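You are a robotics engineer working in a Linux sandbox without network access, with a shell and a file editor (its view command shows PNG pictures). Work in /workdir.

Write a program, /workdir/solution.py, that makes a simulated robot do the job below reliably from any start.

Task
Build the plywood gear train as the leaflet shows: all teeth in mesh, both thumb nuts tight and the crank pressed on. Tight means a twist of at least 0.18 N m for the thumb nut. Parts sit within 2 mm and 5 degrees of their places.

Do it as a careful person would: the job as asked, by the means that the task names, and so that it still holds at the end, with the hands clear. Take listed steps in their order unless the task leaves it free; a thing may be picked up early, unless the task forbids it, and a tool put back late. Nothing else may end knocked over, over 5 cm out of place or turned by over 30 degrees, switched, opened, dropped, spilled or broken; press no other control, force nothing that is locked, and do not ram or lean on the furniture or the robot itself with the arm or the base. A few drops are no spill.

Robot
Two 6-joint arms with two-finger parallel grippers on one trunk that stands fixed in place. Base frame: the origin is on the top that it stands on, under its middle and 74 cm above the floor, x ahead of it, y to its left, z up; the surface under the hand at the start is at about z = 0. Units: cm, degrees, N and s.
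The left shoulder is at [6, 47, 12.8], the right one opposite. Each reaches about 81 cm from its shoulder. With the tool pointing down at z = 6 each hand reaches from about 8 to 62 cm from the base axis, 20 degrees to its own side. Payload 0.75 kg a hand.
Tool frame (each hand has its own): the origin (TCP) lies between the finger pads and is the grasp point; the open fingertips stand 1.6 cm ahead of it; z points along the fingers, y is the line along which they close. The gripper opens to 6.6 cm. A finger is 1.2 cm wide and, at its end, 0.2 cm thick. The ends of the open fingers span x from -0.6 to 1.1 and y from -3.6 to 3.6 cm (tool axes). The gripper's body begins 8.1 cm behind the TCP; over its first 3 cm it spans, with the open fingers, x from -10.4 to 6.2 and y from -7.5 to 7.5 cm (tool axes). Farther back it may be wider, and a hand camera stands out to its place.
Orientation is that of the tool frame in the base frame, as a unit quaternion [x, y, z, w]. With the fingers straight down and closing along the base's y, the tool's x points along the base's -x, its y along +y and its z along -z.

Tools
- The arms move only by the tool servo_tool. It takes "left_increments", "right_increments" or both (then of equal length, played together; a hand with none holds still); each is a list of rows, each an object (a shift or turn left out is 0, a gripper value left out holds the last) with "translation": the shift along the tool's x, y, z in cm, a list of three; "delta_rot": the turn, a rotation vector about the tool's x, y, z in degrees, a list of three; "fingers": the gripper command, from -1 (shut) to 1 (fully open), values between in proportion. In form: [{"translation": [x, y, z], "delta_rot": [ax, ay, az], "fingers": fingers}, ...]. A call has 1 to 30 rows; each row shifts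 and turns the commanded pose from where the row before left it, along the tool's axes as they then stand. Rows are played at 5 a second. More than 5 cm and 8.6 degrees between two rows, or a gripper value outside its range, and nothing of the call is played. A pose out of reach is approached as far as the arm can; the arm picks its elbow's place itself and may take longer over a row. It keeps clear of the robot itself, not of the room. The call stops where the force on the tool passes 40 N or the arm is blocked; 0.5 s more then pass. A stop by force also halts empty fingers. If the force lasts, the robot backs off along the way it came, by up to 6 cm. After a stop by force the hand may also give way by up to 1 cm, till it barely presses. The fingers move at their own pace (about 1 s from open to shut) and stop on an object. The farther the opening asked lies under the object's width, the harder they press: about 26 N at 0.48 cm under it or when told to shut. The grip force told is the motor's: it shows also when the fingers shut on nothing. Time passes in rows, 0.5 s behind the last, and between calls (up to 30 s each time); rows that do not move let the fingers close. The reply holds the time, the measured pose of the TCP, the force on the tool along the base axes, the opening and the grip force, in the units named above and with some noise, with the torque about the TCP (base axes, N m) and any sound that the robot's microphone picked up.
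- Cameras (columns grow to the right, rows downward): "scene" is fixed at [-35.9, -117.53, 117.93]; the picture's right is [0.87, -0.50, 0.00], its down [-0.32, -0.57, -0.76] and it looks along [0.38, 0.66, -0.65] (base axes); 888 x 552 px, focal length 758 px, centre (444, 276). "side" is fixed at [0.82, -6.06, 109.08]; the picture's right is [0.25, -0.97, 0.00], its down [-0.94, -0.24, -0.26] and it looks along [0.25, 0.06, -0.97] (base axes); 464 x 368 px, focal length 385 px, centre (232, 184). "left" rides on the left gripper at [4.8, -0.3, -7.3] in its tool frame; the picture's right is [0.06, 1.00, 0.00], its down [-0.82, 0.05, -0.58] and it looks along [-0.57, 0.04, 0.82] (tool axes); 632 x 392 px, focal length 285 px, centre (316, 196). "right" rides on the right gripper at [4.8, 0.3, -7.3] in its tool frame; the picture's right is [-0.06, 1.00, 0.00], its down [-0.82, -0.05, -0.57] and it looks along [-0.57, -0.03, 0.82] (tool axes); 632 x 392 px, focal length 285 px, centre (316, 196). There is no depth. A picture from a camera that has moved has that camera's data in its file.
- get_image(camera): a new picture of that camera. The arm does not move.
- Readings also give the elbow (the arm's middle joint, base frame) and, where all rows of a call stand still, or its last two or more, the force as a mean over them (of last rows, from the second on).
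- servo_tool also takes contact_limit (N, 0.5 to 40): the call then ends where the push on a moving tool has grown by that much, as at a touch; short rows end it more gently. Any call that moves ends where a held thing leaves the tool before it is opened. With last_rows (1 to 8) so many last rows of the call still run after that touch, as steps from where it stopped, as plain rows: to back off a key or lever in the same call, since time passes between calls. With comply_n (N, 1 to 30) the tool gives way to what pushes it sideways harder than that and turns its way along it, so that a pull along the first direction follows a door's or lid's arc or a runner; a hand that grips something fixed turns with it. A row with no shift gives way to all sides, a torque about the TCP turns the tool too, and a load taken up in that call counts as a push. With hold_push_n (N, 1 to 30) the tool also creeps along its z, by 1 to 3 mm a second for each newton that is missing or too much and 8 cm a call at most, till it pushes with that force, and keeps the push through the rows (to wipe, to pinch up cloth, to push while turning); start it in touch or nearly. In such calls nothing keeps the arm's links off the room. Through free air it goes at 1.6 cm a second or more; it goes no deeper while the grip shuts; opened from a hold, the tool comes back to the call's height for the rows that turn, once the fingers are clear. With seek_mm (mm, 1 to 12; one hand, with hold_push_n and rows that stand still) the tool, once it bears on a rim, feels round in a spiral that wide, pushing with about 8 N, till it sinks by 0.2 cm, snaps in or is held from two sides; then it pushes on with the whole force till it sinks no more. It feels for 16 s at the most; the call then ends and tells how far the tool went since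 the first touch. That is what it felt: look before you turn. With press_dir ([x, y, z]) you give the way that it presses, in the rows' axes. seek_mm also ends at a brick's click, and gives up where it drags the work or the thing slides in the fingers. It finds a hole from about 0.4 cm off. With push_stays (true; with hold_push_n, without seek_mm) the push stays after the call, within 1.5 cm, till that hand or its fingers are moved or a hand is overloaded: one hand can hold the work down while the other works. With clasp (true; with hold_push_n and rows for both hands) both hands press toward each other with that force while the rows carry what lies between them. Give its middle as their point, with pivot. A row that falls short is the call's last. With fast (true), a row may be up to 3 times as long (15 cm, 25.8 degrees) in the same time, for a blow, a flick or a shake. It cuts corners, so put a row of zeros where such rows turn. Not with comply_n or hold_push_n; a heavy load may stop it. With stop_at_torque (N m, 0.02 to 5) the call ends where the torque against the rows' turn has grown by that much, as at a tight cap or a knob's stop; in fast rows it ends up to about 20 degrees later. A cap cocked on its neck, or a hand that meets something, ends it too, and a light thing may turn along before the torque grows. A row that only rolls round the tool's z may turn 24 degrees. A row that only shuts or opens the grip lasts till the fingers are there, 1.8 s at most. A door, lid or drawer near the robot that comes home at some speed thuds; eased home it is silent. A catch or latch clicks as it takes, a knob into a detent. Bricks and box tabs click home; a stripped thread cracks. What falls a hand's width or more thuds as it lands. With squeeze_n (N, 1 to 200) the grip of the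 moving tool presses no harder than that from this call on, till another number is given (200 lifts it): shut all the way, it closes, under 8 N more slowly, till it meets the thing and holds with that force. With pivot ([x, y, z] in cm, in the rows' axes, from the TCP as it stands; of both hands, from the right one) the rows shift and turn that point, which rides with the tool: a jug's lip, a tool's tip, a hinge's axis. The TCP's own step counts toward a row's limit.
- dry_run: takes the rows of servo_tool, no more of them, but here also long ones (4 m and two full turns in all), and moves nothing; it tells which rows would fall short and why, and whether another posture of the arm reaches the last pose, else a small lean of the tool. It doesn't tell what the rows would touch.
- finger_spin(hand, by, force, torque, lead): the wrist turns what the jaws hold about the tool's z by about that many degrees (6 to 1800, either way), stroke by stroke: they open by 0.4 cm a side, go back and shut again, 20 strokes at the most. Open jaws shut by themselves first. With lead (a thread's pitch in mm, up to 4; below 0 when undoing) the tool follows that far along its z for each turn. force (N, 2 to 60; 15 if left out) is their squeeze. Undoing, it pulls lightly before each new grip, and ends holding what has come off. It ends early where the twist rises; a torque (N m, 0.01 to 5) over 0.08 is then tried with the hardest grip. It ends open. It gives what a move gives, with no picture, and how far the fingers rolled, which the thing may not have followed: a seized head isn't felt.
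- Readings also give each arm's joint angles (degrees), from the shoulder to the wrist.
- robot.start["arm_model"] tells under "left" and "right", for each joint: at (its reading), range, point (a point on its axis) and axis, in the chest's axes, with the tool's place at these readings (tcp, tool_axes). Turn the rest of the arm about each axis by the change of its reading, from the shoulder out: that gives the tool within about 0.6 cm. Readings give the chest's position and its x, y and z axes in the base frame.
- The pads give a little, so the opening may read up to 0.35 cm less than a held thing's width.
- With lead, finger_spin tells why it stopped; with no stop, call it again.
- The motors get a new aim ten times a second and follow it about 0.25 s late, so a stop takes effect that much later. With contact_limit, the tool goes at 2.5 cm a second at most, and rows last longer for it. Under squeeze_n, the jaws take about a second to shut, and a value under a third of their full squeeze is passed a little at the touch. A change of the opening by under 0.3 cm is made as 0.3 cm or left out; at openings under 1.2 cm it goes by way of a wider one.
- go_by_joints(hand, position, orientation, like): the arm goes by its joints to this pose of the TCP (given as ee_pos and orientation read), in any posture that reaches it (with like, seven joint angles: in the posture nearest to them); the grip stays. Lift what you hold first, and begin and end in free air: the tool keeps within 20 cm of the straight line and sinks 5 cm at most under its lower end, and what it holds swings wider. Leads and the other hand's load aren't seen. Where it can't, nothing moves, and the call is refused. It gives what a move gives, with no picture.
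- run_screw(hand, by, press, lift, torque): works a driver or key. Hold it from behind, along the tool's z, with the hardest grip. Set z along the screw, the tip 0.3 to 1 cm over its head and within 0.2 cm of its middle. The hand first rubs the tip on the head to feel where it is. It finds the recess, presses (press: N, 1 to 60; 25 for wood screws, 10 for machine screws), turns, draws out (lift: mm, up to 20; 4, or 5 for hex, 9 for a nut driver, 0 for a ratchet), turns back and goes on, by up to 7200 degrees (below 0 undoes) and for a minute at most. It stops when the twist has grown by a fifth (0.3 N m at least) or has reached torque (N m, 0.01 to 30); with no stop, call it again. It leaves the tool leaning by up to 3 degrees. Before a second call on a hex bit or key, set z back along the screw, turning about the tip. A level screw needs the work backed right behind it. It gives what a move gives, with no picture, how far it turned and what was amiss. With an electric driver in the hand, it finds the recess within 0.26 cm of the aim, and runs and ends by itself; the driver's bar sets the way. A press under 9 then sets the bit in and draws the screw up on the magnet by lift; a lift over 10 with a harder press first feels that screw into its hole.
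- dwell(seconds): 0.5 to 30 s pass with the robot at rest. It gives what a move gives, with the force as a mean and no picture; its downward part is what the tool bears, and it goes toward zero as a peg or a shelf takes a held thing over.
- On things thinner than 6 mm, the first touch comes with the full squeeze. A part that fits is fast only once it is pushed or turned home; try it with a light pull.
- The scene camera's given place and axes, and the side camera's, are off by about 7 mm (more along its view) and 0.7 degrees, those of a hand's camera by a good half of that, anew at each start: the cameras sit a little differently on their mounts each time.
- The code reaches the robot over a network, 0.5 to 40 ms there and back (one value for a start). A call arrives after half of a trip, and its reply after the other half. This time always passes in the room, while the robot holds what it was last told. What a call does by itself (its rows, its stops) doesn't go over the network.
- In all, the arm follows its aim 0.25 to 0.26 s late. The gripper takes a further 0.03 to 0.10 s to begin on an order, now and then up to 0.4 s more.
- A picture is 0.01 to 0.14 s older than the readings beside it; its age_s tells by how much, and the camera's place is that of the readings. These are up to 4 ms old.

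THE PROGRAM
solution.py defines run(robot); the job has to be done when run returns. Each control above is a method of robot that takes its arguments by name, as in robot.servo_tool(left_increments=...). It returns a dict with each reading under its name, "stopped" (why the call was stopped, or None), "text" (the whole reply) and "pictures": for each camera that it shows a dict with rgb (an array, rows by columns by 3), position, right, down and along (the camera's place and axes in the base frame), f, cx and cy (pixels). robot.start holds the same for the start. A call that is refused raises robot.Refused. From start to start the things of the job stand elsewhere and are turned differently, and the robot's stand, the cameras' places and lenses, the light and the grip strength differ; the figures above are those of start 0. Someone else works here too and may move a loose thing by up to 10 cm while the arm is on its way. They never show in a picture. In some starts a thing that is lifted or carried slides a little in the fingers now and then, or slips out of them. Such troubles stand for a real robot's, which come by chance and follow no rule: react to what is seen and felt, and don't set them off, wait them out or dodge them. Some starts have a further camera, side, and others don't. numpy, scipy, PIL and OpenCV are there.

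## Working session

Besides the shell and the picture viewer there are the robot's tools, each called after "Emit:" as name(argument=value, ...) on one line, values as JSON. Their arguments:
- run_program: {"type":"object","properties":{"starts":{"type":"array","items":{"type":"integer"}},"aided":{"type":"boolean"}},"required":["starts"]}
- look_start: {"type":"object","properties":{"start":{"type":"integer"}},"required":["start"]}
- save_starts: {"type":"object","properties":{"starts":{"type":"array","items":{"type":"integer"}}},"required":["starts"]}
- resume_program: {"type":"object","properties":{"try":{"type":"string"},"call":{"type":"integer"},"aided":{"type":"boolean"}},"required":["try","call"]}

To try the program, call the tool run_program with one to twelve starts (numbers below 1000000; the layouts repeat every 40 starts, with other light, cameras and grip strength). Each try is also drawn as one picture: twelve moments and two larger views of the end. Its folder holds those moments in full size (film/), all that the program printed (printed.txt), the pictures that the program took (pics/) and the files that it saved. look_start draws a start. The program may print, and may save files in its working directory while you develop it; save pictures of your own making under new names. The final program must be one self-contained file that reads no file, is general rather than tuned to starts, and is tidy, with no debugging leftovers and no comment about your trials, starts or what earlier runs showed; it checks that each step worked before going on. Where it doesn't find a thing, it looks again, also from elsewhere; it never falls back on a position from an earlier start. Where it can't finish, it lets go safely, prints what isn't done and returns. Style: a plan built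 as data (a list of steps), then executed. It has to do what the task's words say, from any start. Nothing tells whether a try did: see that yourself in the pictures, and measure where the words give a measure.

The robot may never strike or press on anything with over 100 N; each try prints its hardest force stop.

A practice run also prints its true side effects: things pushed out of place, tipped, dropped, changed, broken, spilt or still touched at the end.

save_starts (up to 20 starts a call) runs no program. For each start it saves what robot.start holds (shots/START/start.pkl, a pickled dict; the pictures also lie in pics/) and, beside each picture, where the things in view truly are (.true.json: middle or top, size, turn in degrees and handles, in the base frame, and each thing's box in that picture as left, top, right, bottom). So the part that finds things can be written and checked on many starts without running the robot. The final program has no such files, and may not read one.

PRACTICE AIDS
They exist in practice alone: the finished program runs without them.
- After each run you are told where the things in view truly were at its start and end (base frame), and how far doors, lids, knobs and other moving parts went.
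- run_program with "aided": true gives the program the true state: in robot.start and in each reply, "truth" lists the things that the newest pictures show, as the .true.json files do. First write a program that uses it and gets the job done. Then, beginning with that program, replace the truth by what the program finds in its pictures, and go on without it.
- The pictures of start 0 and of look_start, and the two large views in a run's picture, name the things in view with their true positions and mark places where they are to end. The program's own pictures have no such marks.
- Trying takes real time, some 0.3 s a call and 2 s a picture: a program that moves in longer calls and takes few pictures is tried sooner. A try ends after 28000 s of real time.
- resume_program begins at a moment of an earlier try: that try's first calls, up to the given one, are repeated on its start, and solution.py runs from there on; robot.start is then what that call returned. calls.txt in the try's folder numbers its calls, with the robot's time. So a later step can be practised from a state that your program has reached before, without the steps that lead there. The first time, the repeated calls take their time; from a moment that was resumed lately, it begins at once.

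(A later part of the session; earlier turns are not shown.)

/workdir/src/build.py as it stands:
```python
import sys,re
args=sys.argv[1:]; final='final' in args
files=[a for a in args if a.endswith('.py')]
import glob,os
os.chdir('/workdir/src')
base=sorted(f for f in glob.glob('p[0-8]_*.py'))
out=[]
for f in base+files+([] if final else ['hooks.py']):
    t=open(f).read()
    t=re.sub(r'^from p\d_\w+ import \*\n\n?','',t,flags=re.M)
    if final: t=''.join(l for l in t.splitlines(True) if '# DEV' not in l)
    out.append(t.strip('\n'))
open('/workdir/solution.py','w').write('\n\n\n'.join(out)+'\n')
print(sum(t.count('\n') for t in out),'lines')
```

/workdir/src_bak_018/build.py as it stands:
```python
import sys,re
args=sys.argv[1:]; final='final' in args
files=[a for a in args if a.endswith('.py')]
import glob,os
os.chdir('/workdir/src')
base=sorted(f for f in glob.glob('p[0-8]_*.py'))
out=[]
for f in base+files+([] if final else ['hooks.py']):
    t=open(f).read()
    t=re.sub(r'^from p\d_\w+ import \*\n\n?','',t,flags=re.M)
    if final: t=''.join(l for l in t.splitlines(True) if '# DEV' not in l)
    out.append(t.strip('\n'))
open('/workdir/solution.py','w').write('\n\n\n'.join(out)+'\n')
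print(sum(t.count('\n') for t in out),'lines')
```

```bash
cd /workdir; cat src/p4_bench.py src/p5_ways.py
```

```text
from p3_arm import *

# ---------------------------------------------------------------- what lies where

NEEDED = {"pillar": 2, "thumb nut": 2}


class Bench:
    """What the cameras have shown of the plate, the leaflet and the parts."""

    def __init__(self):
        self.plate = self.leaflet = self.rest = None
        self.noted, self.loose, self.mounted = [], [], []

    def obstacles(self, but=None):
        solids = FIXTURES + [item for part in self.loose + self.mounted if part is not but for item in part.solids]
        for body, pose in ((PLATE + PLATE_TABS, self.plate), (LEAFLET, self.leaflet), (BRIDGE_REST, self.rest)):
            solids += placed(body, pose) if pose is not None else []
        return solids

    def find_plate(self, shots):
        """Finds the plate from each arm's shots, and with it how each hand is misread."""
        sights = []
        patches = [find_patch(list(map(arm.view_of, shots[arm])), "plate", PLATE_TOP, 15.4, 27) for arm in shots]
        for arm, tried in zip(shots, (patches, patches[::-1])):
            for shot, patch in product(shots[arm], tried):
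                if patch is None or sights and sights[-1][1] is shot.reading:
                    continue
                tip = frame(shot.reading[:3, 3])
                model = inv(tip) @ patch @ frame((2.5, -0.5, 0))
                fit = Fit(arm.view_of(shot), [(PLATE, model, False)], tip, [2, 2, 0.7, 4, 4, 4], (40, 24, 12, 6, 3))
                DEBUG("plate0", fit.view, fit, None)  # DEV
                if fit.support > 0.7 and fit.count > 380:
                    sights.append((arm, shot.reading, fit.pose @ model, fit.covariance))
        if {sight[0] for sight in sights} != set(shots):
            return
        first = sights[0][2]
        plate = frame((*first[:2, 3], PLATE_TOP), turn(Z, heading(first[:3, 0])))
        # What the turned wrists do not explain is an error in the plate's place.
        rows, errors, weights = [np.diag([0.15] * 3 + [20] * 6)], [np.zeros(9)], np.r_[[3] * 3, [120] * 3]
        for arm, reading, seen, _ in sights:
            row = np.zeros((6, 9))
            row[:2, :2], row[:, 2] = np.eye(2), np.r_[cross(Z, reading[:3, 3] - plate[:3, 3]), Z]
            column = 3 + 3 * list(shots).index(arm)
            row[3:, column:column + 3] = Posture(arm.shoulder, reading).wrist_axes
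            rows.append(row * weights[:, None])
            errors.append(difference(plate @ inv(seen) @ reading, reading) * weights)
        x, y, yaw = np.linalg.lstsq(np.vstack(rows), np.concatenate(errors), rcond=None)[0][:3]
        self.plate = nudged(plate, np.array([-x, -y, 0, 0, 0, -yaw]))
        for arm, reading, seen, covariance in sights:
            arm.misreading.learn(reading, self.plate @ inv(seen) @ reading, covariance)

    def find_leaflet(self, views):
        patch = find_patch(views, "paper", 0, 3, 42)
        if patch is not None:
            self.leaflet = patch @ frame((-1.5, 0, 0))

    def locate(self, arm, shot):
        """The view of a shot, set right by the plate and what is mounted on it if enough of them shows."""
        view, tool = arm.view_of(shot), arm.true_pose(shot.reading)
        tip, held = frame(tool[:3, 3]), placed(arm.held.kind.body, tool @ arm.hold) if arm.held else []
        model = [(PLATE, inv(tip) @ self.plate, False)]
        model += [(part.kind.body, inv(tip) @ part.pose, 0 < part.kind.period < 360) for part in self.mounted]
        fit = Fit(view, model, tip, [0.4, 0.4, 0.4, 1, 1, 1], (14, 7, 3), held)
        DEBUG("locate", view, fit, None)  # DEV
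        if fit.support < 0.5 or fit.count < 50:
            return view
        LOG('  locate', fit.count, round(fit.support, 2), difference(tip, fit.pose) * [1, 1, 1, 57, 57, 57], np.degrees(fit.spins[abs(fit.spins) > 0.002]))  # DEV
        for part, spin in zip(self.mounted, fit.spins[1:]):
            if length(part.pose[:3, 3] - view.eye) < 24:
                part.pose = spun(part.pose, np.degrees(spin))
        correction = tip @ inv(fit.pose)
        arm.misreading.learn(shot.reading, correction @ tool, fit.covariance)
        return view.seen_from(correction @ view.pose)

    def ground(self, view, pixel, height):
        """Where a mark so high above the plate or the table lies."""
        point = view.on_level(pixel, PLATE_TOP + height)
        if PLATE[0].room(carry(inv(self.plate), [point]) * (1, 1, 0) - Z * 0.5)[0] < 0:
            return point
        return view.on_level(pixel, height)

    def guesses(self, view, kind, pixel, area):
        """The poses worth trying for a part whose first mark is a patch in the picture."""
        colours, marks = zip(*kind.marks)
        steps = np.arange(-7, 8) * 0.08 * np.sqrt(kind.patch) / 2
        shifts = np.array([(x, y, 0) for x in steps for y in steps])
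        for rest in kind.rests:
            point = self.ground(view, pixel, carry(rest, marks[0])[2])
            local = carry(inv(view.pose), point)
            size = area * local[2] ** 3 / length(local) / view.f ** 2 / kind.patch
            if not (0.3 < size < 2.0 and -4 < point[0] < 68 and abs(point[1]) < 64 and length(local) < 60):
                continue
            if hidden(point[None], view.eye, self.backdrop(), 0.1).any():
                continue
            spins = np.arange(0, (kind.period or 1) if rest[2, 2] > 0.9 else 360, 4.5)
            poses = [frame(axes=turn(Z, spin)) @ rest for spin in spins]
            poses = [shifted(pose, point - carry(pose, marks[0])) for pose in poses]
            points = np.array([carry(pose, marks) for pose in poses])[:, None] + shifts[:, None]
            scores = np.mean([view.vote(points[:, :, k], colour) for k, colour in enumerate(colours)], axis=0)
            scores -= 0.05 * np.linalg.norm(shifts, axis=1)
            best = scores.max(1)
            for k in np.argsort(-best)[:8] if len(spins) < 10 else np.argsort(-best)[:9:3]:
                if best[k] > 0.12:
                    yield shifted(poses[k], shifts[scores[k].argmax()])

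    def backdrop(self):
        """Solids whose colours could be taken for a loose part's."""
        solids = FIXTURES + placed(PLATE[1:], self.plate) + [item for part in self.mounted for item in part.solids]
        return solids + (placed(LEAFLET, shifted(self.leaflet, X)) if self.leaflet is not None else [])

    def sightings(self, view, kinds):
        """What looks like loose parts of these kinds in a view. Where two kinds suit, both are trusted less."""
        found, blockers = [], placed(PLATE, self.plate) + [item for part in self.mounted for item in part.solids]
        for kind in kinds:
            for pixel, area in view.blobs(kind.marks[0][0]):
                fits = []
                for guess in self.guesses(view, kind, pixel, area):
                    reach = int(np.clip(0.9 * view.f / length(guess[:3, 3] - view.eye), 5, 16))
                    fits.append(fit_body(view, kind.body, guess, [0.8, 0.8, 0.25, 1, 1, 8], (reach, 4), blockers))
                if fits:
                    best = max(fits, key=lambda fit: fit.count * fit.support)
                    fit = fit_body(view, kind.body, best.pose, [0.5, 0.5, 0.15, 0.7, 0.7, 5], (4, 3), blockers)
                    DEBUG('sight', view, fit, kind)  # DEV
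                    if fit.count > 22 and fit.support > (0.6 if fit.count < 100 else 0.5):
                        found.append(Part(kind, fit.pose, fit.support - length(fit.pose[:3, 3] - view.eye) / 100))
        rivals = [max((other.trust for other in found if other.kind is not part.kind and overlap(part, other)),
                      default=-1) for part in found]
        return [replace(part, trust=part.trust - 1.5 * max(0, rival + 0.2 - part.trust))
                for part, rival in zip(found, rivals)]

    def refit(self, view, part):
        """Looks for a loose part close to where it is thought to lie. Returns whether it is there."""
        kind, blockers = part.kind, self.obstacles(but=part)[len(FIXTURES):]
        blockers = [(solid, pose) for solid, pose in blockers if length(pose[:3, 3] - part.pose[:3, 3]) < 15]
        spins = (0,) if kind.period in (0, 360) else np.arange(0, kind.period, 6)
        fits = [fit_body(view, kind.body, spun(part.pose, spin), [0.8, 0.8, 0.3, 1, 1, 5], (20, 10, 4), blockers)
                for spin in wrap(np.array(spins), kind.period or 360)]
        best = max(fits, key=lambda fit: fit.count * fit.support)
        fit = fit_body(view, kind.body, best.pose, [0.4, 0.4, 0.3, 1, 1, 4], (5, 3), blockers)
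        DEBUG("refit", view, fit, kind)  # DEV
        LOG('  refit', fit.count, round(fit.support, 2), difference(fit.pose, part.pose) * [1, 1, 1, 57, 57, 57], fit.pose[:3, 3])  # DEV
        if fit.support > 0.6 and fit.count > 30 and abs(fit.pose[2, 3] - part.pose[2, 3]) < 0.7:
            part.pose = fit.pose
        return part.pose is fit.pose

    def inspect(self, view, kind, seat):
        """The pose of a part that sits at or above its seat, or None if the view does not show it there."""
        blockers = placed(PLATE, self.plate) + [item for part in self.mounted for item in part.solids]
        spins = wrap(np.arange(0, kind.period % 360 or 1, 9), kind.period or 360)
        fits = [fit_body(view, kind.body, shifted(spun(seat, spin), rise * Z), [0.08, 0.08, 0.4, 1, 1, 6], (10, 5, 3),
                         blockers) for rise in (0, 0.6, 1.2) for spin in spins]
        fit = max(fits, key=lambda fit: fit.support)
        DEBUG("inspect", view, fit, kind)  # DEV
        LOG('  inspect', fit.count, round(fit.support, 2), difference(fit.pose, seat) * [1, 1, 1, 57, 57, 57])  # DEV
        return fit.pose if fit.support > 0.55 and fit.count > 25 else None

    def wanted(self):
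        """How many parts of each kind are yet to be mounted."""
        counts = {kind: NEEDED.get(name, 1) - sum(part.kind is kind for part in self.mounted)
                  for name, kind in KINDS.items()}
        return {kind: count for kind, count in counts.items() if count > 0}

    def missing(self):
        return [kind for kind, count in self.wanted().items() if sum(part.kind is kind for part in self.loose) < count]

    def register(self, view):
        """Takes note of the loose parts in a view."""
        self.noted += self.sightings(view, self.wanted())
        self.sort_out()

    def sort_out(self):
        """Takes the best seen of all that was noted to be the loose parts, as far as they have room."""
        wanted, self.loose = self.wanted(), []
        for part in sorted(self.noted, key=lambda part: -part.trust - 0.04 * part.kind.radius):
            if wanted.get(part.kind) and not any(overlap(part, other) for other in self.loose):
                wanted[part.kind] -= 1
                self.loose.append(part)
                if part.kind.name == "bridge" and self.rest is None:
                    self.rest = part.pose

    def lay(self, part):
        """Takes note of a part that a hand has let go."""
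        self.noted.append(replace(part, trust=1.0))
        self.sort_out()

    def forget(self, part):
        """Strikes out all sightings of a part at its place."""
        self.noted = [other for other in self.noted if not (other.kind is part.kind and overlap(part, other))]
        self.loose = [other for other in self.loose if other in self.noted]


def overlap(part, other):
    """Whether two parts would lie in each other."""
    for a, b in ((part, other), (other, part)):
        middle = carry(b.pose, [b.kind.marks[0][1]])
        for solid, pose in a.solids:
            level = middle * (1, 1, 0) + Z * carry(pose, Z * np.mean(solid.span))[2]
            if solid.room(carry(inv(pose), level))[0] < 0.7:
                return True
    return False
from p4_bench import *

# ---------------------------------------------------------------- choosing grips and ways

TRAVEL = 9.3       # height that the hand and its load keep on their way
BACK_OFF = 6.0     # from so far behind its grip the hand looks at a part
TABLE = placed([block((-100, 200), (-200, 200), (-50, -0.1))], UPRIGHT)
TILTS = (0, 10, 20, 30, 40, 47, -12, -22, -30)


def clearance(poses, points, obstacles):
    """For each pose of the tool, the least room between points that ride with it and the obstacles, up to 9 cm."""
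    cloud = np.vstack([carry(pose, points) for pose in poses])
    low, high, room = cloud.min(0), cloud.max(0), np.full(len(cloud), 9.0)
    for solid, pose in obstacles:
        if np.maximum(low - pose[:3, 3], pose[:3, 3] - high)[:2].max() < solid.radius + 9:
            room = np.minimum(room, solid.room(carry(inv(pose), cloud)))
    return room.reshape(len(poses), -1).min(1)


def raised(tool, points):
    """The tool's pose at the height for travelling."""
    return shifted(tool, Z * max(0.0, TRAVEL - carry(tool, points)[:, 2].min()))


def backed(tool, distance):
    return tool @ frame((0, 0, -distance))


def grips(part, pinch, tilt):
    """Poses of the tool that hold a part as it lies."""
    place, (low, high) = carry(part.pose, pinch.at), pinch.heights
    if part.upright:
        base = frame((*place[:2], part.pose[2, 3]), turn(Z, heading(part.pose[:3, 0])))
    else:
        base = frame((*place[:2], part.pose[2, 3] - part.kind.body[0].radius), turn(Z, heading(part.pose[:3, 2])))
    depth, (cosine, sine, _) = min(0.65, (high - low) / 2), np.abs(radial(np.radians(tilt)))
    pad = FINGERTIP * (part.kind.name != "thumb nut", 0, 1) - depth * Z  # a nut has to lie on the wrist's axis
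    point = Z * (low + depth * cosine + 0.49 * sine)
    return [base @ frame(point - attitude(yaw, tilt) @ pad, attitude(yaw, tilt)) for yaw in pinch.yaws]


def cheapest(arm, tools, opening, obstacles, load=(), approach=(0,), margin=1.0):
    """The cost of the easiest of some poses of the tool, and its number; the cost is infinite if none will do."""
    hand, costs = hand_points(opening), np.full(len(tools), np.inf)
    points = np.vstack([hand, *load])
    for k, tool in enumerate(tools):
        posture = Posture(arm.shoulder, tool)
        if posture.possible(margin) and all(Posture(arm.shoulder, raised(backed(tool, back), points)).possible(margin)
                                            for back in {0, approach[-1]}):
            costs[k] = ((posture.roll / 110) ** 2 + (posture.twist / 50) ** 2 + angle_between(tool[:3, 2], -Z) / 20
                        + max(0, posture.span - 52) / 5 + apart(tool, arm.reading)[1] / 150
                        + sum(3 * np.exp(-length(np.divide(apart(tool, other), (3, 40))) ** 2) for other in arm.shunned))
    chosen = np.flatnonzero(np.isfinite(costs))
    if len(chosen):
        poses = [backed(tools[k], back) for k in chosen for back in approach]
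        room = clearance(poses, hand, obstacles + TABLE + SHOULDER_ROOM).reshape(len(chosen), -1).min(1)
        costs[chosen] += np.where(room < 0.6 * margin - 0.3, np.inf, 6 * np.maximum(0, 1.2 - room))
    return costs.min(), int(costs.argmin())


@dataclass
class Transfer:
    """How one arm brings a part to one of some goals."""
    arm: Arm
    part: Part
    pinch: Pinch
    tilt: float = 0.0
    cost: float = 0.0
    hold: np.ndarray = None
    goals: list = None

    def grip(self, obstacles, margin=0.0):
        """The cost of the best grip on the part where it now lies, and that grip."""
        tools = grips(self.part, self.pinch, self.tilt)
        cost, k = cheapest(self.arm, tools, self.pinch.opening, obstacles, (), (0, 3, BACK_OFF), margin)
        return cost + abs(self.pinch.at[1]) / 3, tools[k]


def transfers(arms, part, obstacles, tilts):
    """The ways to take a part, the easiest first."""
    options = []
    for arm, pinch, tilt in product(arms, part.kind.pinches if part.upright else part.kind.fallen, tilts):
        cost, tool = Transfer(arm, part, pinch, tilt).grip(obstacles, 1.0)
        if np.isfinite(cost):
            options.append(Transfer(arm, part, pinch, tilt, cost, inv(tool) @ part.pose))
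    return sorted(options, key=lambda option: option.cost)


def best_transfer(options, goals, obstacles):
    """The easiest of the ways to take a part that also gets it to a goal, or None."""
    best = None
    for option in options:
        if best and option.cost > best.cost:
            break
        tools, load = [goal @ inv(option.hold) for goal in goals], carry(option.hold, option.part.kind.points)
        cost = option.cost + cheapest(option.arm, tools, option.pinch.opening, obstacles, [load])[0]
        if cost < (best.cost if best else np.inf):
            best = replace(option, cost=cost, goals=goals)
    return best


def steep(options):
    """Of the ways to take a fallen part, those from which the hand can stand it up."""
    return [option for option in options if angle_between(option.hold[:3, 2], -Z) < 68]


def standing_poses(part, spot):
    """Poses in which a part may be let go to stand at a spot. One that has lain on its side may still lean."""
    leans = (0,) if part.upright else (-19, 19)
    return [frame(spot + Z * part.kind.body[0].radius * abs(np.sin(np.radians(lean))), turn(Z, spin) @ turn(X, lean))
            for spin in range(0, 360, 15) for lean in leans]


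def lying_poses(part, spot):
    """Poses in which a fallen part lies at a spot as it lies now, facing this way or that."""
    return [frame(spot + Z * part.kind.body[0].radius, turn(Z, spin) @ part.pose[:3, :3]) for spin in range(0, 360, 30)]


def free_spots(part, goal, arms, obstacles):
    """Free places on the table, those first that suit the arm nearest to the part and the one nearest to its goal."""
    spots = np.array([(x, y, 0) for x in range(8, 58, 3) for y in range(-42, 43, 3)], float)
    room = clearance(list(map(frame, spots)), [0.1 * Z], obstacles) - part.kind.radius
    users = [min(arms, key=lambda arm: length(arm.shoulder - pose[:3, 3])) for pose in (part.pose, goal)]
    costs = np.linalg.norm(spots - goal[:3, 3], axis=1) / 8 - (0 if part.upright else room / 2)
    for arm in users:
        costs += np.maximum(0, np.abs(np.linalg.norm(spots - arm.shoulder, axis=1) - 40) - 8) ** 2 / 8
    return [spots[k] for k in np.argsort(costs) if room[k] > 2.5]


def plan_transfer(arms, part, goals, tilts, obstacles):
    """The next transfer of a part: to a goal, or to a free spot from which it gets there more easily. Or None."""
    def onward(pose, allowed):
        return transfers(arms, Part(part.kind, pose), obstacles, allowed)

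    direct = best_transfer(onward(part.pose, tilts), goals, obstacles) if part.upright else None
    if direct and direct.cost < 5 or part.kind.name == "bridge":
        return direct
    options, spots = onward(part.pose, TILTS), free_spots(part, goals[0], arms, obstacles)
    plans = [(direct.cost - 4, direct)] if direct else []
    for spot in spots[:60] if part.upright else spots[:160:2]:
        first = best_transfer(steep(options), standing_poses(part, spot), obstacles)
        second = first and best_transfer(onward(frame(spot, goals[0][:3, :3]), tilts), goals, obstacles)
        if second or first and not part.upright:
            plans.append((first.cost + (second.cost if second else 10), first))
        if len(plans) > 3:
            break
    # Where a fallen part cannot be stood up as it lies, it is first laid somewhere else.
    for spot in spots[:120:3] if not plans and not part.upright else ():
        for pose in lying_poses(part, spot):
            first = best_transfer(options, [pose], obstacles)
            second = first and steep(onward(pose, (40, -30)))
            if second:
                plans.append((first.cost + 2 * second[0].cost, first))
        if len(plans) > 12:
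            break
    return min(plans, key=lambda plan: plan[0])[1] if plans else None


def way_to(arm, goal, obstacles):
    """Poses that lead a hand and its load to a goal: up, across, and down."""
    points = np.vstack([hand_points(FULL_OPENING)] + ([carry(arm.hold, arm.held.kind.points)] if arm.held else []))
    tall = [(solid, pose) for solid, pose in obstacles + SHOULDER_ROOM if solid.span[1] > 8]
    ends = [raised(pose, points) for pose in (arm.pose, goal)]
    enough, ways = min(2.5, clearance(ends, points, tall).min() - 0.2), []
    for pull, lift in ((0, 0), (0, 4), (6, 0), (6, 5), (12, 5), (-6, 5), (12, 12), (18, 8)):
        vias = [arm.from_polar(arm.polar(end) + (0, -pull, lift, 0, 0, 0)) for end in ends] if pull or lift else []
        way = [ends[0], *vias, ends[1]]
        poses = [pose for start, end in zip(way, way[1:]) for pose in arm.route(start, end)]
        room = min(clearance(poses, points, tall).min(), enough)
        room -= 3 * (not all(Posture(arm.shoulder, pose).possible(0.3) for pose in poses[2:-2]))
        room -= max(0, TRAVEL - 0.8 - min(carry(pose, points)[:, 2].min() for pose in poses))
        ways.append((room, way))
        if room >= enough:
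            break
    way = [arm.pose] + max(ways, key=lambda item: item[0])[1] + [goal]
    return [pose for before, pose in zip(way, way[1:-1]) if max(apart(before, pose)) > 0.3] + [goal]
```

```bash
cd /workdir; cat src/p6_job.py src/hooks.py
```

```text
from p5_ways import *

# ---------------------------------------------------------------- the job


@dataclass
class Step:
    """Something to do with a part on a peg. Its seat is the height of its underside above the plate."""
    action: str
    part: str
    peg: str
    seat: float = 0.0
    tilts: tuple = (0, 10, 20, -12)  # of the hand that mounts it
    spin: float = None               # the way it faces on the plate, if that is given
    mesh: tuple = None               # its teeth, the gear that they engage, and that gear's teeth
    threaded: bool = False

    def __str__(self):
        return f"{self.action} the {self.part} on the {self.peg}"


PLAN = [
    Step("mount", "short spacer", "middle axle"),
    Step("mount", "tall spacer", "right axle"),
    Step("mount", "yellow gear", "left axle"),
    Step("mount", "blue gear", "front axle", mesh=(14, "yellow gear", 20)),
    Step("mount", "green gear", "middle axle", 1.1, mesh=(20, "yellow gear", 10)),
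    Step("mount", "red gear", "right axle", 2.2, mesh=(18, "green gear", 10)),
    Step("mount", "pillar", "left stud"),
    Step("mount", "pillar", "right stud"),
    Step("mount", "bridge", "studs", 4.1, tilts=(0, 10, 20, 30), spin=0),
    Step("mount", "thumb nut", "left stud", 4.7, tilts=(0,), threaded=True),
    Step("tighten", "thumb nut", "left stud", 4.7),
    Step("mount", "thumb nut", "right stud", 4.7, tilts=(0,), threaded=True),
    Step("tighten", "thumb nut", "right stud", 4.7),
    Step("mount", "crank", "shaft", 3.05, tilts=(0, 10), spin=-90),
    Step("press", "crank", "shaft", 3.05, spin=-90),
]

# Where the left hand looks from, as x, y, yaw and tilt; the right hand mirrors it.
LOOKOUTS = [(28, 48, -85, 0), (29, 35, -85, 0), (28, 22, -80, 0), (24, 9, -80, 0), (12, 24, 0, -12)]
MORE_LOOKOUTS = [(44, 42, 0, 8), (44, 22, 0, 8), (32, 16, 0, 0), (20, 12, 0, 0), (14, 6, -80, 0), (4, 22, -70, 0),
                 (24, 40, 0, -12)]
PARKING = (28, 47, 0, 0)
SEATED, TIGHT = 0.08, 0.21  # twists of a nut in N m, beyond the wrist's friction
SWING = 150                 # the wrist rolls so far to either side in a stroke
PITCH = 0.1                 # of the studs' thread


class Job:
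    def __init__(self, robot):
        self.robot, self.bench = robot, Bench()
        self.arms = [Arm(robot, side) for side in ("left", "right")]
        self.out = list(self.arms)  # the arms that are not parked

    # ------------------------------------------------------------ getting about

    def station(self, arm, stop, height):
        x, y, yaw, tilt = stop
        return frame((x, y * arm.sign, height), attitude(yaw * arm.sign, tilt))

    def park(self, arm):
        arm.move(*way_to(arm, self.station(arm, PARKING, 22), self.bench.obstacles()))
        self.out.remove(arm)

    def travel(self, arm, goal, **options):
        for other in [other for other in self.out if other is not arm]:
            self.park(other)
        self.out = [arm]
        arm.move(*way_to(arm, goal, self.bench.obstacles()), **options)

    def look(self, arm):
        """The view from where a hand stands. The hand learns from it where it is and how it holds its part."""
        shot = arm.photograph()
        if arm.held and not arm.refit_hold(shot):
            raise Trouble(f"the {arm.held.kind.name} is not in the hand as it should be")
        return self.bench.locate(arm, shot)

    # ------------------------------------------------------------ finding things

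    def tour(self, arm, stops):
        for stop in stops:
            self.travel(arm, self.station(arm, stop, 26), opening=FULL_OPENING)
            yield arm.photograph()

    def survey(self):
        bench, shots = self.bench, {}
        for arm in self.arms[::-1]:
            shots[arm] = list(self.tour(arm, LOOKOUTS))
            arm.calibrate(shots[arm])
        bench.find_plate(shots)
        if bench.plate is None:
            for arm in self.arms:
                shots[arm] += self.tour(arm, MORE_LOOKOUTS[2:5])
            bench.find_plate(shots)
        if bench.plate is None:
            raise Trouble("the plate was not found")
        views = [bench.locate(arm, shot) for arm in self.arms for shot in shots[arm]]
        bench.find_leaflet(views)
        for view in views:
            bench.register(view)
        self.search(MORE_LOOKOUTS)
        LOG('survey', bench.plate[:2, 3], [(p.kind.name, p.pose[:3, 3].round(1).tolist(), round(float(p.trust), 2)) for p in bench.loose])  # DEV

    def search(self, stops):
        """Looks from one place after another for as long as a part is missing."""
        for arm in sorted(self.arms, key=lambda arm: arm not in self.out):
            for stop in stops:
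                if not self.bench.missing():
                    return
                LOG('search', [k.name for k in self.bench.missing()])  # DEV
                self.travel(arm, self.station(arm, stop, 26), opening=FULL_OPENING)
                self.bench.register(self.look(arm))

    def look_round(self, arm):
        """Looks for what is missing, first from above the place where a hand is."""
        for part in self.bench.noted:
            part.trust = min(part.trust, 0.3 + 0.1 * part.trust)
        above = shifted(arm.pose, Z * (22 - arm.pose[2, 3]))
        if Posture(arm.shoulder, above).possible():
            self.travel(arm, above, opening=FULL_OPENING)
        self.bench.register(self.look(arm))
        self.search(LOOKOUTS + MORE_LOOKOUTS)

    # ------------------------------------------------------------ taking and setting down

    def check_on(self, arm, part):
        """Looks where exactly a part lies that a hand is about to take."""
        if not self.bench.refit(self.look(arm), part):
            self.bench.forget(part)
            raise Trouble(f"the {part.kind.name} is no longer where it was")

    def take(self, transfer):
        """Takes a part up. Returns False if it turns out to lie so that a new plan is needed."""
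        arm, part, bench = transfer.arm, transfer.part, self.bench
        pinch, planned = transfer.pinch, replace(part)
        self.travel(arm, backed(transfer.grip(bench.obstacles(part))[1], BACK_OFF), opening=pinch.opening)
        self.check_on(arm, part)
        cost, tool = transfer.grip(bench.obstacles(part))
        if not np.isfinite(cost) or apart(planned.pose, part.pose)[0] > 2:
            return False
        arm.move(backed(tool, 4), tool, step=1.5)
        self.check_on(arm, part)
        tool = min(grips(part, pinch, transfer.tilt), key=lambda grip: apart(grip, tool)[1])
        if arm.settle(tool, [FINGERTIP], 0.12, 4, upward=0.6) < 0.4:
            arm.set_fingers(0)
        LOG('  closed', arm.opening, pinch.width)  # DEV
        if abs(arm.opening - pinch.width + 0.15) > 0.5:
            arm.set_fingers(pinch.opening)
            arm.shunned.append(tool)
            raise Trouble(f"the hand did not get hold of the {part.kind.name}")
        hold = inv(arm.pose) @ (levelled(part.pose) if part.upright else part.pose)
        arm.held, arm.hold = part, shifted(hold, -Y * carry(hold, pinch.at)[1])
        bench.forget(part)
        bench.forget(planned)
        arm.shift(2 * Z)
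        return True

    def let_go(self, arm):
        part = arm.held
        arm.set_fingers(min(arm.opening + 1.5, FULL_OPENING))
        part.pose, arm.held = arm.pose @ arm.hold, None
        return part

    def choose(self, arm, goals):
        """The goal to which a hand brings its part most easily."""
        cost, k = cheapest(arm, [goal @ inv(arm.hold) for goal in goals], min(arm.opening + 1.5, FULL_OPENING),
                           self.bench.obstacles(), [carry(arm.hold, arm.held.kind.points)], margin=0)
        if not np.isfinite(cost):
            raise Trouble(f"the {arm.side} hand cannot get there with the {arm.held.kind.name}")
        return goals[k]

    def set_down(self, arm, goals):
        goal = self.choose(arm, goals)
        self.travel(arm, shifted(goal, 2.5 * Z) @ inv(arm.hold))
        shot = arm.photograph()
        arm.refit_hold(shot)
        self.bench.locate(arm, shot)
        lowest = carry(goal, arm.held.kind.points)[:, 2].min()
        arm.move(shifted(goal, -Z * (lowest + 0.05)) @ inv(arm.hold), step=0.8)
        part = self.let_go(arm)
        if part.upright:
            part.pose = levelled(shifted(part.pose, -Z * part.pose[2, 3]))
        self.bench.lay(part)
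        arm.move(backed(arm.pose, BACK_OFF), step=2)

    # ------------------------------------------------------------ mounting

    def goals(self, step):
        """The poses in which a step's part may end."""
        seat = self.bench.plate @ frame((*PEGS[step.peg][:2], step.seat))
        if step.spin is not None:
            return [spun(seat, step.spin)]
        if not step.mesh:
            return [spun(seat, spin) for spin in range(0, 360, 12)]
        teeth, name, other_teeth = step.mesh
        other = inv(seat) @ next(part.pose for part in self.bench.mounted if part.kind.name == name)
        towards = heading(other[:3, 3])
        phase = (towards + 180 - heading(other[:3, 0])) * other_teeth / 360
        return [spun(seat, towards + (k + phase - 0.5) * 360 / teeth) for k in range(teeth)]

    def aim(self, arm, step, height):
        """The pose of the tool that holds its part at a height over the plate, in line with the nearest goal."""
        held = arm.pose @ arm.hold
        goal = min(self.goals(step), key=lambda goal: apart(goal, held)[1])
        if not arm.held.kind.period:
            goal = spun(goal, heading(inv(goal)[:3, :3] @ held[:3, 0]))
        return shifted(goal, Z * (height - step.seat)) @ inv(arm.hold)

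    def height(self, arm):
        """Of the held part's underside over the plate."""
        return (arm.pose @ arm.hold)[2, 3] - PLATE_TOP

    def sink(self, arm, step, height, enough):
        """Inches the held part down toward a height. Returns whether it gets down far enough."""
        for _ in range(3):
            arm.inch(self.aim(arm, step, max(height, self.height(arm) - 0.6)), arm.hold[:3, 3])
            LOG('  sink', round(self.height(arm) - enough, 2), (arm.pose @ arm.hold)[:2, 3] - self.goals(step)[0][:2, 3], arm.force)  # DEV
            if self.height(arm) < enough:
                return True
        return False

    def line_up(self, arm, step, height, near, tries):
        self.look(arm)
        arm.settle(self.aim(arm, step, height), carry(arm.hold, arm.held.kind.points), near, tries)

    def thread(self, arm, step):
        """Gets the held part onto the tip of its peg."""
        tip = PEGS[step.peg][2]
        entered = tip - (0.3 if step.threaded else 0.5)
        for attempt in range(6):
            self.line_up(arm, step, tip + 0.25, 0.07, 5)
            if self.sink(arm, step, tip - 0.8, entered):
                return
            if attempt and step.peg in PEGS.keys() - {"studs"}:
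                self.look(arm)
                arm.push(6, seek_mm=3)
                LOG('  seek', round(self.height(arm) - tip, 2), (arm.pose @ arm.hold)[:2, 3] - self.goals(step)[0][:2, 3])  # DEV
            self.look(arm)
            if self.height(arm) < entered:
                return
            arm.move(self.aim(arm, step, tip + 0.7), step=0.5)
        raise Trouble(f"the {step.part} does not go onto the {step.peg}")

    def lower(self, arm, step):
        """Lowers the held part along its peg to its seat; a gear is rocked if its teeth land on others."""
        for _ in range(5):
            arm.move(self.aim(arm, step, step.seat + (1.0 if step.mesh else 0.3)), step=0.6)
            if step.mesh:
                self.line_up(arm, step, step.seat + 0.95, 0.08, 3)
            if self.sink(arm, step, step.seat - 0.15, step.seat + 0.2):
                return
            for degrees in (5, -10, 5) if step.mesh else ():
                arm.roll(degrees, 1.0)
            self.look(arm)
            if self.height(arm) < step.seat + 0.2:
                return
        raise Trouble(f"the {step.part} does not go down")

    def place(self, arm, step):
        """Brings the held part to its seat, a nut onto its thread. Returns whether it is then seen to sit there."""
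        bench, goal, tip = self.bench, self.choose(arm, self.goals(step)), PEGS[step.peg][2]
        self.travel(arm, shifted(goal, Z * (tip + 2.2 - step.seat)) @ inv(arm.hold))
        self.look(arm)
        arm.move(self.aim(arm, step, tip + 0.6), step=0.6)
        arm.heard = ""
        self.thread(arm, step)
        if step.threaded:
            arm.roll(SWING - arm.posture.roll, 12, stop_at_torque=SEATED)
        else:
            self.lower(arm, step)
        part = self.let_go(arm)
        seat = min(self.goals(step), key=lambda goal: apart(goal, part.pose)[1])
        arm.shift(Z * max(tip + 1 - step.seat, 3), step=1.5)
        part.pose = bench.inspect(self.look(arm), part.kind, seat)
        if part.pose is None:
            raise Trouble(f"the {step.part} is not to be seen on the {step.peg}")
        if part.pose[2, 3] - seat[2, 3] > (0.85 if step.threaded else 0.25):
            bench.lay(part)
            return False
        part.pose = frame((part.pose if step.threaded else seat)[:3, 3], levelled(part.pose)[:3, :3])
        bench.mounted.append(part)
        return True

    def mount(self, step):
        """Brings a step's part to its seat or nearer to it. Returns whether the step is done."""
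        bench, goals = self.bench, self.goals(step)
        parts = [part for part in bench.loose if part.kind.name == step.part]
        plans = (plan_transfer(self.arms, part, goals, step.tilts, bench.obstacles(part))
                 for part in sorted(parts, key=lambda part: -part.pose[1, 3]))
        transfer = next(filter(None, plans), None)
        if transfer is None:
            raise Trouble(f"no way was found to bring the {step.part}" if parts else f"the {step.part} was not found")
        LOG('transfer', step, transfer.arm.side, transfer.tilt, round(transfer.cost, 1), transfer.goals is goals)  # DEV
        if not self.take(transfer):
            return False
        if transfer.goals is goals:
            return self.place(transfer.arm, step)
        self.set_down(transfer.arm, transfer.goals)
        return False

    # ------------------------------------------------------------ fastening

    def reach_over(self, step):
        """Brings a hand over the part that is mounted on a step's peg. Returns the arm and the part."""
        seat = self.goals(step)[0]
        part = min((part for part in self.bench.mounted if part.kind.name == step.part),
                   key=lambda part: apart(part.pose, seat)[0])
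        options = [(arm, *Transfer(arm, part, pinch).grip(self.bench.obstacles(part)))
                   for arm, pinch in product(self.arms, part.kind.pinches)]
        arm, _, tool = min(options, key=lambda option: option[1] + 3 * (option[0] not in self.out))
        if length((tool - arm.pose)[:2, 3]) > 1.5:
            self.travel(arm, backed(tool, 3), opening=part.kind.pinches[0].opening)
            self.look(arm)
        return arm, part

    def rise_and_check(self, arm, step, part):
        """Returns whether a part that a hand has worked on is seen to be down on its seat."""
        arm.shift(3 * Z)
        others = [other for other in self.bench.mounted if other is not part]
        self.bench.mounted = others
        seat = frame(self.goals(step)[0][:3, 3], part.pose[:3, :3])
        seen = self.bench.inspect(self.look(arm), part.kind, seat)
        self.bench.mounted = others + [part]
        if seen is None:
            raise Trouble(f"the {step.part} is not to be seen on the {step.peg}")
        part.pose = levelled(seen)
        return seen[2, 3] - seat[2, 3] < 0.15

    def regrip(self, arm, nut, careful):
        """Rolls the open hand back and takes the nut anew. Returns the friction that was felt in the wrist."""
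        pinch = nut.kind.pinches[0]
        arm.set_fingers(pinch.opening)
        if careful:
            arm.shift(Z * max(0.0, nut.pose[2, 3] + 2 - carry(arm.pose, FINGERTIP)[2]))
        arm.roll(-30 * round((SWING + arm.posture.roll) / 30))
        friction = abs(arm.torque)
        if careful:
            self.look(arm)
        grip = frame(nut.pose[:3, 3] + Z * (FINGERTIP[2] + 0.5), attitude(heading(-arm.pose[:3, 0])))
        arm.settle(grip, [FINGERTIP], 0.14, 4, upward=0.9)
        arm.set_fingers(0)
        arm.relax()
        return friction

    def twist(self, arm, friction):
        """Turns a nut that has met its seat on in small steps. Returns the twist that it has borne."""
        twists, width = [0.0, 0.0], arm.opening
        while len(twists) < 20 and max(twists[:-4], default=0) < 0.12 and arm.opening > width - 0.15:
            arm.roll(4, 2.5)
            twists.append(arm.torque - friction)
            LOG('   twist', round(arm.torque, 2), round(arm.posture.roll, 1), arm.opening)  # DEV
        return sorted(twists)[-2]

    def tighten(self, step):
        """Runs a nut down stroke by stroke and twists it. Returns whether it is felt and seen to be tight."""
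        (arm, nut), frictions, seated = self.reach_over(step), [], False
        for stroke in range(16):
            slipped = arm.opening < nut.kind.pinches[0].width - 0.3
            frictions.append(self.regrip(arm, nut, slipped or not stroke))
            if not seated:
                seated = arm.roll(SWING - arm.posture.roll, 12, stop_at_torque=SEATED)
                LOG('  stroke', round(carry(arm.pose, FINGERTIP)[2] - 6.5, 2), round(arm.torque, 2), round(frictions[-1], 2), round(arm.posture.roll), arm.opening, self.robot.log[-1][2][arm.side + '_grip_force'], bool(seated))  # DEV
                nut.pose[2, 3] = max(PLATE_TOP + step.seat, nut.pose[2, 3] - PITCH * SWING / 180)
                continue
            twist = self.twist(arm, np.median(frictions))
            LOG('  twisted', round(twist, 2), np.median(frictions))  # DEV
            if twist > TIGHT:
                arm.set_fingers(nut.kind.pinches[0].opening)
                return self.rise_and_check(arm, step, nut)
            seated = twist > SEATED
        raise Trouble(f"the {step.part} does not come tight")

    def press(self, step):
        """Presses on the crank's hub with a fingertip either side of the shaft. Returns whether it is home."""
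        arm, crank = self.reach_over(step)
        axes = attitude(heading(-arm.pose[:3, 0]))
        on_hub = frame(carry(crank.pose, Z * crank.kind.body[0].span[1]) - axes @ FINGERTIP, axes)
        arm.settle(shifted(on_hub, Z), [FINGERTIP], 0.4, 3, upward=1)
        arm.set_fingers(1.55)
        self.look(arm)
        arm.settle(shifted(on_hub, 0.3 * Z), [FINGERTIP], 0.08, 6)
        for _ in range(2):
            arm.inch(shifted(on_hub, -0.1 * Z), FINGERTIP)
        LOG('  on hub', carry(inv(crank.pose), carry(arm.pose, FINGERTIP)), arm.force, arm.opening)  # DEV
        for newtons in (15, 22, 30):
            arm.push(newtons)
            LOG('  press', newtons, carry(inv(crank.pose), carry(arm.pose, FINGERTIP)), arm.force, arm.opening, arm.heard)  # DEV
            if "snap" in arm.heard:
                break
        return self.rise_and_check(arm, step, crank) and "snap" in arm.heard

    # ------------------------------------------------------------ carrying out a step

    def recover(self):
        """After trouble: the working hand comes up, puts aside what it still holds, and looks round."""
        arm, = self.out
        arm.play([{}] * 3)
        if arm.opening < 0.8:
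            arm.held = None
        if not arm.held:
            arm.set_fingers(min(arm.opening + 1, FULL_OPENING))
        arm.shift(Z * max(0.0, TRAVEL + 3 - arm.pose[2, 3]))
        if arm.held:
            part, obstacles = Part(arm.held.kind, arm.pose @ arm.hold), self.bench.obstacles()
            spots = free_spots(part, part.pose, [arm], obstacles)
            self.set_down(arm, [pose for spot in spots[:6] for pose in standing_poses(part, spot)])
        self.look_round(arm)

    def perform(self, step):
        troubles = []
        for _ in range(9):
            try:
                if getattr(self, step.action)(step):
                    return
            except Trouble as trouble:
                LOG('TROUBLE', trouble)  # DEV
                troubles.append(trouble)
                if len(troubles) > 3:
                    raise
                self.recover()
        raise Trouble(f"the {step.part} does not stay in its place")

    def withdraw(self):
        """Opens and parks the hands."""
        for arm in list(self.out):
            if arm.held:
                self.let_go(arm)
            self.park(arm)


def run(robot):
    job, to_do = Job(robot), list(PLAN)
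    try:
        job.survey()
        while to_do:
            job.perform(to_do[0])
            to_do.pop(0)
    except (Trouble, robot.Refused) as trouble:
        print(f"Stopped, because {trouble}. Not done:", "; ".join(map(str, to_do)))
    job.withdraw()
# DEV hooks
import pickle as _pickle, time as _time, traceback as _tb
_plain_run = run
class _Logged:
    def __init__(s, robot):
        s.r, s.start, s.Refused, s.log = robot, robot.start, robot.Refused, [('start', {}, _strip(robot.start))]
        s.t, s.ov, s.lines = 0, {}, []
    def __getattr__(s, name):
        def call(**kw):
            try: reply = getattr(s.r, name)(**kw)
            except s.r.Refused as e:
                s.log.append((name, kw, {'refused': str(e)})); LOG('REFUSED', name, e); raise
            s.log.append((name, kw, _strip(reply))); s.t = reply.get('time_s', s.t)
            odd = {k: v for k, v in reply.items() if not k.startswith(('left', 'right', 'chest', 'text', 'pict', 'stopp', 'time', 'truth', 'taken', 'stops so', 'the '))}
            odd.pop('taken', 0); odd.pop('stops so far', 0)
            if odd: LOG('HEARD', odd)
            if 'out of reach' in reply['text']: LOG('REACH', reply['text'].split('out of reach')[1][38:130])
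            if reply.get('stopped'): LOG('STOPPED', name, reply['stopped'])
            return reply
        return call
def _strip(reply):
    return {k: ({c: {a: b for a, b in p.items() if a != 'rgb'} for c, p in v.items()} if k == 'pictures' else v) for k, v in reply.items()}
def _log(*a):
    _ROBOT.lines.append(f'[{len(_ROBOT.log) - 1} {_ROBOT.t:.0f}s] ' + ' '.join(str(x) for x in a))
def _mark(tag, view, fit, kind):
    if tag not in ('sight', 'plate0') and hasattr(fit, 'debug'):
        _ROBOT.ov.setdefault(len(_ROBOT.log) - 1, []).append((tag, np.float32(fit.debug[0]), fit.debug[1]))
def run(robot):
    global _ROBOT
    np.set_printoptions(precision=2, suppress=True, linewidth=200)
    _ROBOT = _Logged(robot); LOGS[:] = [_log]; HOOK[:] = [_mark]
    try: _plain_run(_ROBOT)
    except Exception: LOG(_tb.format_exc()); print(_tb.format_exc()[-400:])
    finally:
        print(sum('TROUBLE' in l for l in _ROBOT.lines), 'troubles')
        LOG('END cpu', round(_time.process_time()))
        _pickle.dump(_ROBOT.log, open('log.pkl', 'wb')); _pickle.dump(_ROBOT.ov, open('ov.pkl', 'wb'))
        open('dbg.txt', 'w').write('\n'.join(_ROBOT.lines) + '\n')
_states = {}
def _dump(job, label):
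    P = lambda p: (p.kind.name, p.pose, p.trust)
    b = job.bench
    _states[len(_ROBOT.log) - 1 + _BASE[0]] = _pickle.dumps(dict(label=label, plate=b.plate, leaflet=b.leaflet, rest=b.rest, loose=[P(p) for p in b.loose], noted=[P(p) for p in b.noted if p not in b.loose], mounted=[P(p) for p in b.mounted],
        out=[a.side for a in job.out], arms=[dict(mis=dict(a.misreading.__dict__), mount=a.mount, white=a.white, aim=a.aim, hold=a.hold, held=a.held and P(a.held)) for a in job.arms]))
    _pickle.dump(_states, open('states.pkl', 'wb')); LOG('STATE', len(_ROBOT.log) - 1 + _BASE[0], label)
_BASE = [0]
def _wrap(name):
    plain = getattr(Job, name)
    def method(job, *a):
        if job.bench.plate is not None: _dump(job, f'{name} {a[-1]}')
        return plain(job, *a)
    setattr(Job, name, method)
for _n in ('mount', 'place', 'tighten', 'press'):
    if hasattr(Job, _n): _wrap(_n)
def resumed(robot, folder, call):
    s = _pickle.loads(_pickle.load(open(f'/workdir/runs/{folder}/states.pkl', 'rb'))[call]); _BASE[0] = call
    robot.start = {**robot.dwell(seconds=0.5), 'pictures': _pickle.load(open('/workdir/shots/0/start.pkl', 'rb'))['pictures']}
    job = Job(robot); b = job.bench; P = lambda p: Part(KINDS[p[0]], *p[1:])
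    b.plate, b.leaflet, b.rest, b.loose, b.mounted = s['plate'], s['leaflet'], s['rest'], [P(p) for p in s['loose']], [P(p) for p in s['mounted']]
    b.noted = b.loose + [P(p) for p in s.get('noted', [])]
    job.out = [a for a in job.arms if a.side in s['out']]
    for a, d in zip(job.arms, s['arms']):
        a.misreading.__dict__.update(d['mis']); a.mount, a.white, a.aim, a.hold, a.held = d['mount'], d['white'], d['aim'], d['hold'], d['held'] and P(d['held'])
    return job
```

```bash
cd /workdir; python src/build.py && python -c "import ast;ast.parse(open('solution.py').read())" && cat dev/g.py dev/c.py; ls runs | tail -12
```

```text
1802 lines
"""g.py RUN [from to] [regex] : capped view of dbg.txt"""
import sys,re,glob
a=sys.argv[1:]; lo,hi=(int(a[1]),int(a[2])) if len(a)>2 and a[1].isdigit() else (0,9999)
pat=a[-1] if len(a)>1 and not a[-1].isdigit() else '.'
for d in sorted(glob.glob(f'/workdir/runs/{a[0]}*' if '_' not in a[0] else f'/workdir/runs/{a[0]}')):
    out=[]
    for l in open(d+'/dbg.txt'):
        m=re.match(r'\[(\d+) ',l)
        if m and lo<=int(m[1])<=hi and re.search(pat,l) and not re.search("'taken'|'stops so far|STATE" if pat!='STATE' else "xxxx",l):
            l=re.sub(r'^\[(\d+) \d+s\] +',r'\1 ',l.rstrip()); l=re.sub(r' \(the readings.*|; the commanded.*|servo_tool stopped in ','',l); l=re.sub(r' +',' ',l).replace('[ ','[').replace(' ]',']')
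            out.append(re.sub(r'(?<![\d])0\.','.',l)[:130])
    print('==',d.split('/')[-1]); print('\n'.join(out[:60]))
"""c.py RUN from to : readings per call"""
import pickle,sys
L=pickle.load(open(f'/workdir/runs/{sys.argv[1]}/log.pkl','rb'))
for i in range(int(sys.argv[2]),min(int(sys.argv[3])+1,len(L))):
    n,kw,r=L[i]
    if n=='get_image': print(i,'pic',kw['camera']); continue
    s='left' if 'left_increments' in kw else 'right'
    rows=kw.get(s+'_increments',[])
    print(i,s[0],len(rows),{k:v for k,v in kw.items() if 'incr' not in k and k!='press_dir'} or '',rows[0].get('fingers','') if rows else '',r.get(s+'_ee_pos'),r.get(s+'_contact_force'),r.get(s+'_moment',[0]*3)[2],r.get(s+'_width'),r.get(s+'_grip_force'),(r.get('stopped') or '')[-40:],r.get('heard',''))
019_start3
020_start3
021_start0
021_start1
021_start2
021_start3
021_start4
021_start5
022_start1
022_start4
022_start7
022_start8
```

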